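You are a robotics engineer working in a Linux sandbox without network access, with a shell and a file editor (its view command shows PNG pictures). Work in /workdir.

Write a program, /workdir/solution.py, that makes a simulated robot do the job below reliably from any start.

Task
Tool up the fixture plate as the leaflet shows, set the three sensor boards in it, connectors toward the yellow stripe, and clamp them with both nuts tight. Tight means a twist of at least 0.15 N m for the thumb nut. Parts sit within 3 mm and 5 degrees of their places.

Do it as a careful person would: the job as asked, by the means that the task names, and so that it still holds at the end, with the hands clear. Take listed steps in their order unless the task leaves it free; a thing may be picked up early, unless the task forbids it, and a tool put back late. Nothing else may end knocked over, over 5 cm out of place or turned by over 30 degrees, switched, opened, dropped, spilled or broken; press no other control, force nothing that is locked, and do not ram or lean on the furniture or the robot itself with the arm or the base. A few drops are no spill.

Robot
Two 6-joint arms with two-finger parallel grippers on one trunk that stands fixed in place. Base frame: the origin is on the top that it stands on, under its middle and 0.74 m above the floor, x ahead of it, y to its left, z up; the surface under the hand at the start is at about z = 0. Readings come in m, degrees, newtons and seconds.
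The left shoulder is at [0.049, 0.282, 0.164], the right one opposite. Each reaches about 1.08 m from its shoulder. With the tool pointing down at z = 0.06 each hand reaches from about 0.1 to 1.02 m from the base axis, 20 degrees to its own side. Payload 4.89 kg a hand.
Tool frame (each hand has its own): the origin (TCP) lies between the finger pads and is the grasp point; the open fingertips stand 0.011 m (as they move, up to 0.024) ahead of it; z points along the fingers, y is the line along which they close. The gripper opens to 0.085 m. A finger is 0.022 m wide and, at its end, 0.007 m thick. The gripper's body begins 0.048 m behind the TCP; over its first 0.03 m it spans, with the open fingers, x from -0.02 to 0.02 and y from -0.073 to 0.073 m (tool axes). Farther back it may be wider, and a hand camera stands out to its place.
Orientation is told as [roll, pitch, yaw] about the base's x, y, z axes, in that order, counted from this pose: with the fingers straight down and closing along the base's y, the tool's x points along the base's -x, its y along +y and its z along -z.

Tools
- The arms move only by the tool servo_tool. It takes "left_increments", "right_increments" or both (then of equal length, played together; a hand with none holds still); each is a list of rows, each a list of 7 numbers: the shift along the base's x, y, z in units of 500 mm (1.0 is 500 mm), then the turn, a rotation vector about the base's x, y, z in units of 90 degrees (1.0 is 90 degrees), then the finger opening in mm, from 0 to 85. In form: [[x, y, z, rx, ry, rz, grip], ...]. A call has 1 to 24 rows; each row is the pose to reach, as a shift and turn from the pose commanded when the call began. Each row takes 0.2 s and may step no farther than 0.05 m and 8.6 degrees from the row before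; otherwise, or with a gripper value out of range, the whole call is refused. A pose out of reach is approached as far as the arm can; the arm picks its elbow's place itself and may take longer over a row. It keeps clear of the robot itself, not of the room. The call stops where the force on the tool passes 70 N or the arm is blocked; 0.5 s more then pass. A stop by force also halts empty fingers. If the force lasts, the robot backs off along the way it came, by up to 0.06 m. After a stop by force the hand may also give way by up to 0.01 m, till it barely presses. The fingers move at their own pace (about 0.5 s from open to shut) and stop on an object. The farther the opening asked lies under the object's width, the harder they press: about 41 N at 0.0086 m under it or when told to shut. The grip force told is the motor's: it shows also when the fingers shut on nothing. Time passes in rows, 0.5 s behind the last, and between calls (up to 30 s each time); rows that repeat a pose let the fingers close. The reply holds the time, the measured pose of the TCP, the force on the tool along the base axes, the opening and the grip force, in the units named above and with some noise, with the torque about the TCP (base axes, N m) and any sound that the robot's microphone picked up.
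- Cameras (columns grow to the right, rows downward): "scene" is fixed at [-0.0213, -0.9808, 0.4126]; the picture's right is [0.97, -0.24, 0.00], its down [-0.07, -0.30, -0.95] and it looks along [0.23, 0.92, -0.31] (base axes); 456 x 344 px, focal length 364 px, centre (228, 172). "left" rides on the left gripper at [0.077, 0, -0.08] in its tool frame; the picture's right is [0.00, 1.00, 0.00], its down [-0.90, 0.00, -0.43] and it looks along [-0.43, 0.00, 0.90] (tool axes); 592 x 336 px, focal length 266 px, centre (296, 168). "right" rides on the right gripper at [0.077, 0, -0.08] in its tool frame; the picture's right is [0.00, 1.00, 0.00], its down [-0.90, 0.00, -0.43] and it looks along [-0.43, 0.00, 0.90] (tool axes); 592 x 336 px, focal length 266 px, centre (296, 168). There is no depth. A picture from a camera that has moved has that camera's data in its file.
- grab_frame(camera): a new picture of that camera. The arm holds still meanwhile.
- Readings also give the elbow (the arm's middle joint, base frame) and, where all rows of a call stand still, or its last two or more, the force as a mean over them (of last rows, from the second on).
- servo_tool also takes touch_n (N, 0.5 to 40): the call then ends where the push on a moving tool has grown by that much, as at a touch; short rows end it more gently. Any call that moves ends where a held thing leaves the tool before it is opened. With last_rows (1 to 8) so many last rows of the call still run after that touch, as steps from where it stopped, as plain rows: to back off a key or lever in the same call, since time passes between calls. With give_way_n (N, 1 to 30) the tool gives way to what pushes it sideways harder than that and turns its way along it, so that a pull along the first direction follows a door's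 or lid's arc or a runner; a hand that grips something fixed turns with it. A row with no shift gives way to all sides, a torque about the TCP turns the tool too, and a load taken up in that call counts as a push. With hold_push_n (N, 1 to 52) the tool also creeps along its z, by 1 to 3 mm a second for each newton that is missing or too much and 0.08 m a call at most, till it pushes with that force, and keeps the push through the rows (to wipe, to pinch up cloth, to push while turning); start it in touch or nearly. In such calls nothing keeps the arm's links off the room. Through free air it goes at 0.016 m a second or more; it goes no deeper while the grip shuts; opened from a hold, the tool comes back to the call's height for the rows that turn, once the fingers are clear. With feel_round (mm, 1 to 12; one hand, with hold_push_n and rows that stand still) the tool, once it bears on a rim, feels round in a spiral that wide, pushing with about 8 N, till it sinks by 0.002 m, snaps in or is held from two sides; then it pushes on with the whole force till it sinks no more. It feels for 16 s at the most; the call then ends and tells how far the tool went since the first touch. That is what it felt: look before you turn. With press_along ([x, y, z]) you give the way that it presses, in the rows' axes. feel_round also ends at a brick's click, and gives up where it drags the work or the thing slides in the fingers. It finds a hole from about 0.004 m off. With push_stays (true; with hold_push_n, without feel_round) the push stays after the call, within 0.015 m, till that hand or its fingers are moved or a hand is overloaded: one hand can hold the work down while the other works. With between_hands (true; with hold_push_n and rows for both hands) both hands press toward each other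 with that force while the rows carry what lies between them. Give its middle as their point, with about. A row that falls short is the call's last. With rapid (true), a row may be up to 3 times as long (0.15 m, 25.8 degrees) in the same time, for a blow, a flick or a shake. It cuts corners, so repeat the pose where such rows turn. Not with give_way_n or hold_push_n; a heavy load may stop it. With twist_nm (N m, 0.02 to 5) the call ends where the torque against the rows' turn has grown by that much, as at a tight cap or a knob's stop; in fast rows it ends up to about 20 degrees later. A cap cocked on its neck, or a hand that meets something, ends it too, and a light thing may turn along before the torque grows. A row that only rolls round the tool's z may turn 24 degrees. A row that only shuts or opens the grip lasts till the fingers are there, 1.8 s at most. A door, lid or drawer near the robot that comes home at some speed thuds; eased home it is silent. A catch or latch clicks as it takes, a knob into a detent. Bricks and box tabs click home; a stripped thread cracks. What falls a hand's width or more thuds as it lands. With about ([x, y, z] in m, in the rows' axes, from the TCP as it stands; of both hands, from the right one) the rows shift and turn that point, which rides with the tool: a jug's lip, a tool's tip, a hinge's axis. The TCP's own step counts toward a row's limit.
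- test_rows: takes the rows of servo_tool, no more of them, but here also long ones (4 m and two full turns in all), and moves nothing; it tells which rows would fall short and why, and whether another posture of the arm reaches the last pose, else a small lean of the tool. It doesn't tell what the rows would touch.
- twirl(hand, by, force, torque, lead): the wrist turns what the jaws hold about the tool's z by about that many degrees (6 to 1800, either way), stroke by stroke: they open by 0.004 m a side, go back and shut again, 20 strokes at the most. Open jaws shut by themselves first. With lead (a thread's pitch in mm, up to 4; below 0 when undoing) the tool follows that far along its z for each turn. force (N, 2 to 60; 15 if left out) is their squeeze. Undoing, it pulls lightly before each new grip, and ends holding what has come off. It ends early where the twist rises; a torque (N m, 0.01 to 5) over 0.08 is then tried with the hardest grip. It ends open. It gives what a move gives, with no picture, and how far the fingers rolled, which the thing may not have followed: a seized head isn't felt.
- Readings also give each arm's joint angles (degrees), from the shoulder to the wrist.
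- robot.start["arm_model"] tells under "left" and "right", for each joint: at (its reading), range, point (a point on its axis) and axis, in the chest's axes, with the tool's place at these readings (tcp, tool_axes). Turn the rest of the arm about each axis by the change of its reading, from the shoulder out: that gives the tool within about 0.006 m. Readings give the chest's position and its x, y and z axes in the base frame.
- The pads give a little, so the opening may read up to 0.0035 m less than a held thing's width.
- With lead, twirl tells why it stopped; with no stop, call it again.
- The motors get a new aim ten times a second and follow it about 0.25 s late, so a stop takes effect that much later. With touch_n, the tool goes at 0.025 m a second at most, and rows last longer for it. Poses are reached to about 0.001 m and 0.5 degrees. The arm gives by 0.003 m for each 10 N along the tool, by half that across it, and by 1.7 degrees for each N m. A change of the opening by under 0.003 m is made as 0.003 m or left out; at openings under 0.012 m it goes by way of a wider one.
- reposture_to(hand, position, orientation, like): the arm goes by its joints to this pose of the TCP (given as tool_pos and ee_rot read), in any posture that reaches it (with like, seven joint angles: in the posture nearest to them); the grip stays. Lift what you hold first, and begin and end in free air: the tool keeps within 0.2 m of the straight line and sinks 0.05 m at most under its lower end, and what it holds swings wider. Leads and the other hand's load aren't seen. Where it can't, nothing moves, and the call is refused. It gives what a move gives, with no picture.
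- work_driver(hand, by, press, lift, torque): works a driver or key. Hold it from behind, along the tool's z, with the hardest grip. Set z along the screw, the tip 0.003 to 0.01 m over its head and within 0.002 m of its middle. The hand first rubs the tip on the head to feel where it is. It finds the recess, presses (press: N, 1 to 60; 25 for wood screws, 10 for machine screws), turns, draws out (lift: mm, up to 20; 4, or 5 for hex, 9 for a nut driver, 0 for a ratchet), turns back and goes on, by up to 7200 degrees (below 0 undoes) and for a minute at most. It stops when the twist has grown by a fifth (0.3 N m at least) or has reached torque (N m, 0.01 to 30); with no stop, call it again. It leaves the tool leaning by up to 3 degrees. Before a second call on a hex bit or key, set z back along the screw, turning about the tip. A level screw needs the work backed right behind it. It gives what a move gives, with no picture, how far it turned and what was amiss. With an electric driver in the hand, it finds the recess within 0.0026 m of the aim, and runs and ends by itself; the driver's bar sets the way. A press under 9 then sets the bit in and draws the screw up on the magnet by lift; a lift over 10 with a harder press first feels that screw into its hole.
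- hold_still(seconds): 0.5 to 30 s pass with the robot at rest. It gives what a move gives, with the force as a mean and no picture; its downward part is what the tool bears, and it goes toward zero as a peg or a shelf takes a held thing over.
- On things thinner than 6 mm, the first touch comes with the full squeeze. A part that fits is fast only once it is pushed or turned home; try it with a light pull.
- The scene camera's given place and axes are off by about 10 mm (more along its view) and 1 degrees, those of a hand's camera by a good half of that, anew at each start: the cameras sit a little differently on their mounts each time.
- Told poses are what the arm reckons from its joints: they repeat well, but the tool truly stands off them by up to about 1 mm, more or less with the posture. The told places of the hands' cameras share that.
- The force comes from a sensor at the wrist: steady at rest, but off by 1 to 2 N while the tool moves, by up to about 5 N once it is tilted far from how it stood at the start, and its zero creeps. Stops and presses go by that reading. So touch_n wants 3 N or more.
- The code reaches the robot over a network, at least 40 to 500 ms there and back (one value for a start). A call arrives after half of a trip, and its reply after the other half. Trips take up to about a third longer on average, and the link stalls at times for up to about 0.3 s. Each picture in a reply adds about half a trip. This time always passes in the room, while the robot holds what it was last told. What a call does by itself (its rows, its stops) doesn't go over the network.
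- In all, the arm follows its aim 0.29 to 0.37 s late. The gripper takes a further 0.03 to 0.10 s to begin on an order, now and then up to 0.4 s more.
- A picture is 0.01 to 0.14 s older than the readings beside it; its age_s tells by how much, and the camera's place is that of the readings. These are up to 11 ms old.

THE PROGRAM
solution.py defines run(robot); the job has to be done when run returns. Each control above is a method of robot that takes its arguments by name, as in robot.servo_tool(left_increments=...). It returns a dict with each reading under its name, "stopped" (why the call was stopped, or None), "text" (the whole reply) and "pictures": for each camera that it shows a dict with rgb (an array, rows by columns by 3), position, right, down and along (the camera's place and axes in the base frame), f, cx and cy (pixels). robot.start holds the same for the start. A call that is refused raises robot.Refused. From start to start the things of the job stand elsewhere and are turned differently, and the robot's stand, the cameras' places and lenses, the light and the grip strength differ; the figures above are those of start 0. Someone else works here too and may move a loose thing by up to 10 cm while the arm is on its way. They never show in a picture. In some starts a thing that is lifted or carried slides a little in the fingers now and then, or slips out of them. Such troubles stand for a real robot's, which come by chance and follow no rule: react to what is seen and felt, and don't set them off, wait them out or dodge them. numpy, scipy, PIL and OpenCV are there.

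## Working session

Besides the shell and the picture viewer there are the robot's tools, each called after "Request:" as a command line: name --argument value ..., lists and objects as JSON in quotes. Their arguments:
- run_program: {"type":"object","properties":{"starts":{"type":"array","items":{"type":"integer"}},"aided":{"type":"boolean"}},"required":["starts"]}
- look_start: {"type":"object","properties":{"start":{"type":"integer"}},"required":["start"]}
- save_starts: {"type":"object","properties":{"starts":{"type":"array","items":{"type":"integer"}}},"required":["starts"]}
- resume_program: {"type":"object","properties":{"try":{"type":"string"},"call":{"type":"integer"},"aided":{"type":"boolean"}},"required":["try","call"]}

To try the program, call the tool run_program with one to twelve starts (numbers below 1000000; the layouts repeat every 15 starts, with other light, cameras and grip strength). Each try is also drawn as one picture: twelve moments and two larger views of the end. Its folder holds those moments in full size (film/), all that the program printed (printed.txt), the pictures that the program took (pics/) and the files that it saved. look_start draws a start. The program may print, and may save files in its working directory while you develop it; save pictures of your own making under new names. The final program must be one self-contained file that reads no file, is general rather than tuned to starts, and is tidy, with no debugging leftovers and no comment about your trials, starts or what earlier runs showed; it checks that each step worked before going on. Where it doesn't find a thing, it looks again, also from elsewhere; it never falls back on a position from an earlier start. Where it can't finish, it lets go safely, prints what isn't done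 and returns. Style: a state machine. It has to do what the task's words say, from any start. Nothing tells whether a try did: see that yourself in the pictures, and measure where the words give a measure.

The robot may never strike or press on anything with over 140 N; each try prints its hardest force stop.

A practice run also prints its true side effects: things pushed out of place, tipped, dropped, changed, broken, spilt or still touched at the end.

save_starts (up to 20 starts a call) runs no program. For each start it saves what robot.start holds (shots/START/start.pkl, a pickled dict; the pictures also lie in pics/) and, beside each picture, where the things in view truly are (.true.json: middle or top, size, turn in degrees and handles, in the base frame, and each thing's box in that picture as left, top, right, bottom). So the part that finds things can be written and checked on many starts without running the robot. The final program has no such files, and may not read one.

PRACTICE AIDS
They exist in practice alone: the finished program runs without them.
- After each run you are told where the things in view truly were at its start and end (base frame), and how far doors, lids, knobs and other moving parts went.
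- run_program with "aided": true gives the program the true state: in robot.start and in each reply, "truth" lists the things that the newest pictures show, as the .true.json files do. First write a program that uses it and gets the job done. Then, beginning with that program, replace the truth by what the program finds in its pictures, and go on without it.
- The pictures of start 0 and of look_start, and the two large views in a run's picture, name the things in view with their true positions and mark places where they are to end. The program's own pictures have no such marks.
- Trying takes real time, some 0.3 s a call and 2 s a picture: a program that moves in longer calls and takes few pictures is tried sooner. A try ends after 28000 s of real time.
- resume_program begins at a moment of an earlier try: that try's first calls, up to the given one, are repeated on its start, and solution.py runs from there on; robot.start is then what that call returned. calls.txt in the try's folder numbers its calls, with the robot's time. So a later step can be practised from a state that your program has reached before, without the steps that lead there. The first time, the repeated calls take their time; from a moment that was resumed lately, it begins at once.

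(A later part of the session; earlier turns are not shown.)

```bash
cd /workdir && ls -la src dev && wc -l src/*
```

```text
dev:
total 14744
drwxr-xr-x  2 agent agent    4096 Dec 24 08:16 .
drwxr-xr-x 10 agent agent    4096 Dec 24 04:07 ..
-rw-r--r--  1 agent agent 3214389 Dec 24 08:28 a.png
-rw-r--r--  1 agent agent    1642 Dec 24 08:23 a.py
-rw-r--r--  1 agent agent  299301 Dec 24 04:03 b.png
-rw-r--r--  1 agent agent    1662 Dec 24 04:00 ba0.py
-rw-r--r--  1 agent agent    3460 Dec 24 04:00 ba1.py
-rwxr-xr-x  1 agent agent     310 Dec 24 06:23 build.sh
-rw-r--r--  1 agent agent  720795 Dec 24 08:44 close.png
-rw-r--r--  1 agent agent    6159 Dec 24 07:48 env.py
-rw-r--r--  1 agent agent    5548 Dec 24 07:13 exp_drop.py
-rw-r--r--  1 agent agent    1747 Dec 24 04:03 geo.py
-rw-r--r--  1 agent agent    4118 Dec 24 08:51 hooks.py
-rw-r--r--  1 agent agent     521 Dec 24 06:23 inj_aim.py
-rw-r--r--  1 agent agent    1795 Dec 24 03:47 lib0.py
-rw-r--r--  1 agent agent    1991 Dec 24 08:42 loc.py
-rw-r--r--  1 agent agent 4056113 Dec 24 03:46 m0.png
-rw-r--r--  1 agent agent 2471429 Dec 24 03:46 m1.png
-rw-r--r--  1 agent agent 3761011 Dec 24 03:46 m2.png
-rw-r--r--  1 agent agent    1079 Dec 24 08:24 mk_samples.py
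-rw-r--r--  1 agent agent    1388 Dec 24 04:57 mock.py
-rw-r--r--  1 agent agent    1170 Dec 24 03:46 mont.py
-rw-r--r--  1 agent agent     841 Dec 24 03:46 mont2.py
-rw-r--r--  1 agent agent    1090 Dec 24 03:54 ortho.py
-rw-r--r--  1 agent agent    2650 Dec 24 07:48 p.py
-rw-r--r--  1 agent agent     599 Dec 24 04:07 rec.py
-rw-r--r--  1 agent agent    1111 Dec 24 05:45 rerun.py
-rw-r--r--  1 agent agent     978 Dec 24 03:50 show.py
-rw-r--r--  1 agent agent     209 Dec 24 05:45 sub.py
-rw-r--r--  1 agent agent    1094 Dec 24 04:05 t1.py
-rw-r--r--  1 agent agent    1344 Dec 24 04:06 t2.py
-rw-r--r--  1 agent agent     520 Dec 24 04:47 t3.py
-rw-r--r--  1 agent agent    1731 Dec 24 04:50 t4.py
-rw-r--r--  1 agent agent     683 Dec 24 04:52 t5.py
-rw-r--r--  1 agent agent     531 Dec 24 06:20 times.py
-rw-r--r--  1 agent agent     809 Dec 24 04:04 tk.py
-rw-r--r--  1 agent agent  379673 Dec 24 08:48 wide.png
-rw-r--r--  1 agent agent    1883 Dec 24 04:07 x1.py
-rw-r--r--  1 agent agent    3520 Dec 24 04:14 x2.py
-rw-r--r--  1 agent agent    4290 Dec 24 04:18 x3.py
-rw-r--r--  1 agent agent    5422 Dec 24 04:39 x4.py
-rw-r--r--  1 agent agent    5842 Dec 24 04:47 x5.py
-rw-r--r--  1 agent agent    2676 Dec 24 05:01 x6.py
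-rw-r--r--  1 agent agent    4574 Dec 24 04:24 xc.py

src:
total 148
drwxr-xr-x  2 agent agent  4096 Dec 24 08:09 .
drwxr-xr-x 10 agent agent  4096 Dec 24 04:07 ..
-rw-r--r--  1 agent agent  3047 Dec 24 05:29 a_head.py
-rw-r--r--  1 agent agent  5449 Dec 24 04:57 b_kin.py
-rw-r--r--  1 agent agent 13574 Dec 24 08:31 c_shapes.py
-rw-r--r--  1 agent agent 15535 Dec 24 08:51 d_view.py
-rw-r--r--  1 agent agent  5321 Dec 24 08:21 e_arm.py
-rw-r--r--  1 agent agent  5626 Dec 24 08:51 f_terrain.py
-rw-r--r--  1 agent agent  6555 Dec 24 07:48 g_route.py
-rw-r--r--  1 agent agent  7331 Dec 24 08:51 h_find.py
-rw-r--r--  1 agent agent  9185 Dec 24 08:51 i_world.py
-rw-r--r--  1 agent agent 10148 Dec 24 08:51 j_plan.py
-rw-r--r--  1 agent agent  9879 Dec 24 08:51 k_locate.py
-rw-r--r--  1 agent agent  3899 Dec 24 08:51 l_see.py
-rw-r--r--  1 agent agent 22637 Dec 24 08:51 z_main.py
   105 src/a_head.py
    96 src/b_kin.py
   297 src/c_shapes.py
   281 src/d_view.py
   105 src/e_arm.py
   120 src/f_terrain.py
   127 src/g_route.py
   136 src/h_find.py
   187 src/i_world.py
   180 src/j_plan.py
   151 src/k_locate.py
    64 src/l_see.py
   451 src/z_main.py
  2300 total
```

```bash
cd /workdir && cat src/z_main.py
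```

```text
# --------------------------------------------------------------------------------------
# The job
# --------------------------------------------------------------------------------------

# Where the camera goes to survey the table: x, y toward the arm's own side, z, yaw and pitch.
SURVEY = ((0.20, 0.80, 0.48, 60, 25), (0.52, 0.58, 0.50, 0, 25), (0.61, 0.33, 0.45, 0, 22), (0.71, 0.08, 0.50, 130, 10),
          (0.50, 0.00, 0.50, 0, 25), (0.50, 0.28, 0.48, 0, 25), (0.28, 0.00, 0.46, 0, 25), (0.22, -0.10, 0.44, 0, 40),
          (0.28, 0.28, 0.48, 0, 25), (0.33, 0.60, 0.48, 0, 25))
# From where it views the plate to find its own place on the hand: reach, yaw and pitch.
CALIBRATION = ((0.30, 0, 20), (0.24, 0, -5), (0.26, -80, 0), (0.26, -150, 15), (0.26, -80, 25), (0.26, 70, 10),
               (0.33, -40, 10), (0.33, 30, 25))
WIDE = 0.085
TALLEST_LOOSE_PART = 0.025
MOST_SETBACKS, MOST_SEARCHES, MOST_LEADS, MOST_INSERTIONS = 16, 7, 3, 4
NUT_PITCH_MM, NUT_TORQUE = 1.0, 0.3


class Job:
    """The state machine: each state is a method that returns the next state, or None at the end."""

    def __init__(self, robot):
        self.robot = robot
        self.arms = [Arm(robot, "left"), Arm(robot, "right")]
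        self.arms[0].other, self.arms[1].other = self.arms[1], self.arms[0]
        self.world, self.views = None, []
        self.part, self.pick, self.goal, self.held = None, None, None, None
        self.refused, self.setbacks, self.audited = [], 0, True
        self.lost, self.searches, self.leads, self.dead_ends = [], 0, [], []

    def run(self):
        state = self.survey
        while state is not None:
            try:
                state = state()
            except (self.robot.Refused, np.linalg.LinAlgError) as error:
                self.setback(f"{state.__name__} failed: {error}")
                state = None if state == self.finish else self.recover

    # ---- helpers -----------------------------------------------------------------------

    def setback(self, reason):
        self.setbacks += 1
        print(reason)

    def relief(self, *without):
        if self.world is None:
            return Relief(np.full(GRID_SIZE, Terrain.TALLEST, np.float32))
        return self.world.relief(*without, lowest=TALLEST_LOOSE_PART)

    def rest(self, arm):
        return distance(arm.aim, arm.rest) < 0.01 or travel(arm, arm.rest, self.relief())

    def go(self, arm, goal, opening=WIDE):
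        """Takes an empty hand to a pose, with the other arm out of its way."""
        if room_for(arm, [goal], self.relief(), other_at_rest=True)[0] < LEAST_ROOM or not self.rest(arm.other):
            return False
        self.arm, arm.opening = arm, opening
        return travel(arm, goal, self.relief())

    def tour(self, shift):
        views = []
        for arm in self.arms:
            for x, y, z, yaw, pitch in SURVEY:
                if self.go(arm, arm.viewing((x - shift, (y + shift) * arm.sign, z), 0.0, yaw * arm.sign, pitch)):
                    views.append(arm.look())
        return views

    def look_around(self, point, reach, count, yaw=0.0, pitch=5.0):
        """Views of a point from several sides; where there are too few, also from farther off."""
        views = []
        for back, arm, more in itertools.product((0.0, 0.1), (self.arm, self.arm.other), (0, 180, 90, -90, 45, -135, -45, 135)):
            if len(views) < (min(count, 2) if back else count) and self.go(arm, arm.viewing(point, reach + back, yaw + more, pitch)):
                views.append(arm.look())
        return views

    def confirmed(self, part, view):
        """Whether that view, or else a closer one from another side, shows the part in its seat."""
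        return (sits(self.world, part, part.frame, view)
                or any(sits(self.world, part, part.frame, closer) for closer in self.look_around(part.middle, 0.17, 2, 90.0)))

    def holding(self):
        return self.held is not None and -0.005 < self.arm.gap - self.pick.grip.width < 0.003

    def lower(self, target, force, stride=0.0025, beyond=0.0):
        """Moves the hand down to a pose, or that far beyond it, but no farther than until it presses on something.

        Returns how far above the pose it ends. An early stop is tried again, as it may be a false one.
        """
        for _ in range(2):
            self.arm.move(raised(target, -beyond), stride, touch_n=force)
            if self.arm.tool[2, 3] - target[2, 3] < 0.002:
                break
        return self.arm.tool[2, 3] - target[2, 3]

    def is_in(self, target):
        """Whether the held part has gone into its seat, where the hand would be at target; a nut, onto its thread."""
        if not self.holding():
            return False
        if self.part.kind == "nut":
            return self.thread_takes()
        height = self.arm.tool[2, 3] - target[2, 3]
        return -0.004 < height < 0.002 or (height < self.goal.seat.entry and sits(self.world, self.part, self.goal.frame, self.arm.look()))

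    def thread_takes(self):
        """Turns the nut a little way onto its stud; returns whether it then holds against a light pull."""
        arm = self.arm
        arm.move(raised(arm.aim, 0.006), 0.003)
        arm.move(raised(arm.aim, -0.012), 0.002, touch_n=6.0)
        start, height, turned = arm.aim, arm.tool[2, 3], arm.aim @ turn("z", 112)
        arm.follow([raised(start, -0.15 * MM * k) @ turn("z", 14 * k) for k in range(1, 9)])
        arm.follow([raised(turned, 0.0035)] * 4)
        taken = self.holding() and arm.tool[2, 3] < height + 0.0015
        arm.move(turned if taken else raised(start, 0.002))
        return taken

    def twirl(self):
        """Turns the nut under the hand until it is tight; returns whether it got so."""
        for _ in range(6):
            self.arm.note(self.robot.twirl(hand=self.arm.side, by=1800, force=15, torque=NUT_TORQUE, lead=NUT_PITCH_MM))
            if self.arm.stopped:
                return "twist" in self.arm.stopped
        return False

    def let_go(self, opening, way=UP):
        self.held, self.arm.opening = None, opening
        self.arm.follow([raised(self.arm.aim, 0.5 * MM)] * 4)
        self.arm.move(pose(HOVER * way) @ self.arm.aim, 0.015)

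    def lose(self, part):
        """Takes a part off the list of known things, to be searched for."""
        if part.seat is not None:
            part.seat.part, part.seat.tight, part.seat = None, False, None
        self.world.parts.remove(part)
        self.lost.append(part)
        return self.choose

    def book(self, part, seat):
        """Notes that a part is in a seat."""
        part.seat, seat.part = seat, part
        self.audited = self.audited and bool(self.world.open_seats(part.kind))
        print(f"A {part.kind} is in its seat.")

    def missing(self):
        counts = collections.Counter(seat.kind for seat in self.world.open_seats())
        return counts - collections.Counter(part.kind for part in self.world.loose())

    # ---- states: getting to know the table -----------------------------------------------

    def survey(self):
        self.views += self.tour(0.04 * self.setbacks)
        plate = find_plate(self.views)
        if plate is None:
            self.setback("The fixture plate was not seen.")
            return self.survey if self.setbacks < 3 else self.finish
        self.world = World(plate)
        self.world.learn(self.views)
        return self.calibrate

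    def calibrate(self):
        for arm in (self.arm, self.arm.other):
            if arm.plate is None:
                goals = [arm.viewing(self.world.plate[:3, 3], reach + 0.03 * self.setbacks, yaw * arm.sign, pitch)
                         for reach, yaw, pitch in CALIBRATION]
                views = list(itertools.islice((arm.look() for goal in goals if self.go(arm, goal)), 6))
                arm.plate = calibrate(arm, views, self.world.plate)
                self.views += views
        if all(arm.plate is not None for arm in self.arms):
            return self.take_stock
        self.setback("A camera's place on its hand could not be measured.")
        return self.calibrate if self.setbacks < 3 else self.finish

    def take_stock(self):
        first, second = (arm.plate for arm in self.arms)
        self.world = world = World(levelled(nudged(first, difference(second, first) / 2), PLATE_TOP))
        world.first_views, self.setbacks = self.views, 0
        for view in self.views:
            view.forget()
        world.learn(self.views)
        for kind, frame in find_parts(self.views, self.missing(), world.plate, [], world.table()):
            if self.missing()[kind]:
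                world.parts.append(Part(kind, frame))
        world.learn()
        return self.choose

    def inspect(self):
        """Measures a part, and the room around it, from several sides."""
        part = self.part
        count, pitch = (2, 25.0) if part.kind == "bar" else (3, 0.0)
        views = self.look_around(part.middle, 0.24, count, yaw_of(part.frame), pitch)
        frame = measure_loose(self.world, part, views) if views else part.frame
        if frame is None:
            self.setback(f"A {part.kind} is not where it was.")
            return self.lose(part)
        part.frame, part.inspected = frame, True
        self.world.learn(views)
        return self.choose

    def search(self):
        """Looks for a missing part: in turn where it was last seen, all over the table, and closely about the plate."""
        world, kind = self.world, self.lost[0].kind if self.lost else self.world.open_seats()[0].kind
        rounds, stage = divmod(self.searches if self.lost else 3 * self.searches + 1, 3)
        if self.searches >= MOST_SEARCHES:
            print(f"A {kind} was not found.")
            return self.finish
        self.searches += 1
        if stage == 0:
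            area = around(self.lost[0].middle, 0.24)
            views = self.look_around(self.lost[0].middle, 0.38 if kind == "bar" else 0.30, 4, 40.0 * rounds, 15.0)
        elif stage == 1:
            area, views = world.whole_table(), self.tour(0.02 * (rounds % 3))
        else:
            area = footprint([(PLATE, world.plate)], 0.08)
            views = [view for y in (-0.09, 0.09) for view in self.look_around(apply(world.plate, (0, y, 0)), 0.24, 4, 40.0 * rounds, 35.0)]
        frames = [sighting.frame for sighting in Locator(world, kind, views).sightings(area)]
        if stage == 1:
            frames[2:2] = [frame for _, frame in find_parts(views, {kind: 1}, world.plate, world.things()[1:], world.table())[:2]]
        leads = [Part(kind, frame) for frame in frames]
        leads.sort(key=lambda lead: sum(np.linalg.norm(lead.middle - point) < 0.02 for point in self.dead_ends))
        self.leads = leads[:MOST_LEADS + stage % 2]
        return self.choose

    def examine(self):
        """Looks closely at a place where the missing part may lie, to learn whether and how it does."""
        world, part = self.world, self.leads.pop(0)
        views = self.look_around(part.middle, 0.30 if part.kind == "bar" else 0.20, 5, 40.0 * len(self.dead_ends), 28.0)
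        located = Locator(world, part.kind, views).pose_near(part.middle) if views else None
        part.frame = part.frame if located is None else located
        seat = None if located is None else world.seat_at(part.kind, located)
        measured = measure_loose(world, part, views) if views and seat is None else None
        if located is None and measured is None:
            self.dead_ends.append(part.middle)
            return self.choose
        part.frame, part.inspected = located if measured is None else measured, True
        world.parts.append(part)
        world.learn(views)
        if seat is not None:
            self.book(part, seat)
        self.lost, self.searches, self.leads, self.dead_ends = self.lost[1:], 0, [], []
        return self.choose

    # ---- states: moving a part -----------------------------------------------------------

    def choose(self):
        """Finds what is lost, clears the plate of strays, checks the work so far, and else takes the leaflet's next step."""
        world = self.world
        strays = [part for part in world.loose() if part.on_plate]
        if self.setbacks > MOST_SETBACKS:
            return self.finish
        if self.leads:
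            return self.examine
        if self.lost:
            return self.search
        if not strays and not self.audited:
            return self.audit
        if not world.open_seats():
            return self.retighten
        parts = strays or world.loose(world.open_seats()[0].kind)
        return self.plan(parts) if parts else self.search

    def plan(self, parts):
        """Settles which of the parts to move, how and where to; returns the state that begins it."""
        planners = [Planner(self.world, part, self.refused) for part in parts]
        for method in (Planner.to_seat, Planner.aside):
            plans = [plan for planner in planners if (plan := method(planner, (self.arm, self.arm.other)))]
            if plans:
                _, self.pick, self.goal = min(plans, key=lambda plan: plan[0])
                self.arm, self.part = self.pick.arm, self.pick.part
                doubtful = self.part.kind == "bar" or (self.part.kind == "board" and self.part.frame[2, 3] > 0.005)
                return self.inspect if doubtful and not self.part.inspected else self.approach
        self.part = next((part for part in parts if not part.inspected), None)
        if self.part is not None:
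            return self.inspect
        self.setback(f"No way was found to take the next {parts[0].kind}.")
        again, self.refused = bool(self.refused), []
        return self.choose if again else self.finish

    def approach(self):
        pick, part = self.pick, self.part
        tool = pick.frame @ pick.grip.tool
        if not self.go(pick.arm, pose(HOVER * part.up) @ tool, pick.opening):
            self.refused.append((pick.arm, tool))
            self.setback(f"The {pick.arm.side} hand did not get to a {part.kind}.")
            return self.choose
        views = [self.arm.look()]
        frame = measure_loose(self.world, part, views)
        if frame is None and part.inspected and Locator(self.world, part.kind, views, (part,)).still_at(part.frame):
            return self.grasp
        if frame is None:
            self.setback(f"A {part.kind} does not show under the hand.")
            return self.lose(part)
        shift, part.frame = frame @ inverse(part.frame), frame
        self.pick = pick._replace(frame=shift @ pick.frame)
        return self.grasp if distance(shift @ tool, tool) < 0.004 and angle_between(shift @ tool, tool) < 5.0 else self.choose

    def grasp(self):
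        arm, pick, part = self.arm, self.pick, self.part
        tool = pick.frame @ pick.grip.tool
        arm.move(pose(0.6 * HOVER * part.up) @ tool, 0.01)
        if self.lower(tool, 7.0, 0.004) < 0.003:
            arm.grip(0.0)
            self.held = inverse(pick.grip.tool)
            if self.holding():
                return self.carry
        self.setback(f"A {part.kind} was not gripped.")
        self.refused.append((arm, tool))
        self.let_go(pick.opening, part.up)
        self.leads = [part]
        return self.lose(part)

    def carry(self):
        arm, pick, part = self.arm, self.pick, self.part
        start, load = arm.aim, apply(self.held, part.shape.skin(0.008))
        if pick.way_out.any():
            arm.move(pose(pick.way_out + MM * UP) @ arm.aim, 0.004)
        arm.move(pose(0.015 * part.up) @ arm.aim, 0.008)
        planner = Planner(self.world, part, self.refused)
        more = (planner.seats(arm, pick.grip, start) if self.goal.seat else
                planner.places_aside(arm, pick.grip, start, Part(part.kind, self.goal.frame).upward))
        for self.goal in itertools.chain([self.goal], itertools.islice(more, 6)):
            tool = self.goal.frame @ pick.grip.tool
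            hover = raised(tool, 0.014 + (self.goal.seat.entry if self.goal.seat else 0.0))
            if self.holding() and travel(arm, hover, self.relief(part), load) and self.holding():
                return self.insert if self.goal.seat else self.set_down
            if not self.holding():
                return self.dropped
            self.refused.append((arm, tool))
        self.setback(f"No way was found to carry a {part.kind}.")
        return self.recover

    def insert(self):
        """Aims by sight and lowers the part; where it stands up on a rim, feels round for the way in."""
        arm, part, seat, on_rim = self.arm, self.part, self.goal.seat, False
        for _ in range(MOST_INSERTIONS):
            view = arm.look()
            self.held = measure_held(part, self.held, view, height_known=on_rim)
            others = self.world.things(part) + [(part.shape, view.tool @ self.held)]
            target = plate_offset(self.world, view, others) @ self.goal.frame @ inverse(self.held)
            arm.move(raised(target, seat.entry + 0.005), 0.005)
            self.lower(raised(target, seat.entry * (part.kind == "nut")), 5.0 if part.kind == "board" else 8.0, beyond=0.007)
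            done = self.is_in(target)
            if self.holding() and not done:
                arm.follow([arm.aim] * 2, hold_push_n=9.0, feel_round=4.0)
                done = self.is_in(target)
            if not self.holding():
                return self.dropped
            if done:
                return self.screw_down if part.kind == "nut" else self.release
            height = arm.tool[2, 3] - target[2, 3]
            print(f"A {part.kind} stopped {height / MM:.1f} mm above its seat.")
            on_rim = height > seat.entry - 0.003 and part.kind != "nut"
            arm.move(raised(arm.aim, 0.014 + max(0.0, seat.entry - height)), 0.004)
            self.held = pose((0.0, 0.0, on_rim * (height - seat.entry))) @ self.held
        self.setback(f"A {part.kind} did not go into its seat.")
        return self.recover

    def screw_down(self):
        seated = self.goal.frame @ inverse(self.held)
        self.goal.seat.tight = self.twirl() and self.arm.tool[2, 3] < seated[2, 3] + 0.003
        return self.release

    def release(self):
        self.let_go(self.goal.opening)
        return self.verify

    def verify(self):
        part, seat = self.part, self.goal.seat
        part.frame = self.goal.frame
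        if not (seat.tight or self.confirmed(part, self.arm.look())):
            self.setback(f"A {part.kind} is not in its seat.")
            return self.lose(part)
        self.book(part, seat)
        self.setbacks, self.refused = 0, []
        return self.choose

    def audit(self):
        """Checks that every seated part that can be seen is still in its seat."""
        world, self.audited = self.world, True
        for view in self.look_around(world.plate[:3, 3], 0.23, 1, yaw_of(world.plate), 20.0):
            for part in [seat.part for seat in reversed(world.seats) if seat.part is not None]:
                in_sight = view.shows(apply(part.frame, part.shape.skin(0.005)), world.things(part)[1:]).mean() > 0.45
                if in_sight and not self.confirmed(part, view):
                    self.setback(f"A {part.kind} has left its seat.")
                    self.lose(part)
        return self.choose

    def set_down(self):
        """Puts the held part on the table, to be looked at afresh."""
        self.setback(f"A {self.part.kind} is set down to be taken again.")
        self.lower(self.goal.frame @ self.pick.grip.tool, 4.0, 0.002, 0.004)
        self.let_go(self.goal.opening)
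        self.part.frame, self.leads = self.goal.frame, [self.part]
        return self.lose(self.part)

    def dropped(self):
        self.setback(f"A {self.part.kind} slipped out of the fingers.")
        self.part.frame = levelled(self.arm.tool @ self.held, 0.01)
        self.let_go(self.pick.opening)
        self.audited = not any(seat.part for seat in self.world.seats)
        return self.lose(self.part)

    def recover(self):
        """Sets down what the hand holds, to begin afresh."""
        if self.world is None or not self.world.first_views:
            return self.finish
        if self.held is None:
            return self.choose
        arm, part, grip = self.arm, self.part, self.pick.grip
        load, upward = apply(self.held, part.shape.skin(0.008)), Part(part.kind, arm.tool @ self.held).upward
        goals = Planner(self.world, part, self.refused).places_aside(arm, grip, arm.tool, upward)
        for self.goal in itertools.islice(goals, 10):
            if self.holding() and travel(arm, raised(self.goal.frame @ grip.tool, 0.012), self.relief(part), load):
                return self.set_down
        if not self.holding():
            return self.dropped
        self.goal = Goal(raised(arm.tool @ self.held, -apply(arm.tool, load)[:, 2].min()), None, self.pick.opening, 0.0)
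        return self.set_down

    # ---- states: the end -----------------------------------------------------------------

    def retighten(self):
        """The second nut may have drawn the bar away from the first, so both are tried again."""
        grip = seating_grips("nut")[0]
        for seat in self.world.seats[-2:]:
            part, planner = seat.part, Planner(self.world, seat.part, self.refused)
            ways = ((arm, goal) for arm in (self.arm, self.arm.other) for goal in itertools.islice(planner.seats(arm, grip, arm.aim), 3))
            for arm, goal in ways:
                tool = raised(goal.frame, part.frame[2, 3] - goal.frame[2, 3]) @ grip.tool
                if self.go(arm, raised(tool, HOVER), goal.opening):
                    seat.tight = self.lower(tool, 7.0, 0.004) < 0.003 and self.twirl()
                    self.let_go(goal.opening)
                    break
            if not seat.tight:
                self.setback("A nut is not tight.")
                self.leads = [part]
                return self.lose(part)
        return self.finish

    def finish(self):
        for arm in (self.arm, self.arm.other):
            self.rest(arm)
        seats = leaflet_steps() if self.world is None else self.world.seats
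        undone = collections.Counter(f"{seat.kind} not set" if seat.part is None else "nut not tight"
                                     for seat in seats if seat.part is None or (seat.kind == "nut" and not seat.tight))
        print("Not done: " + ", ".join(f"{count} x {what}" for what, count in undone.items()) if undone else "The job is done.")


def run(robot):
    Job(robot).run()
```

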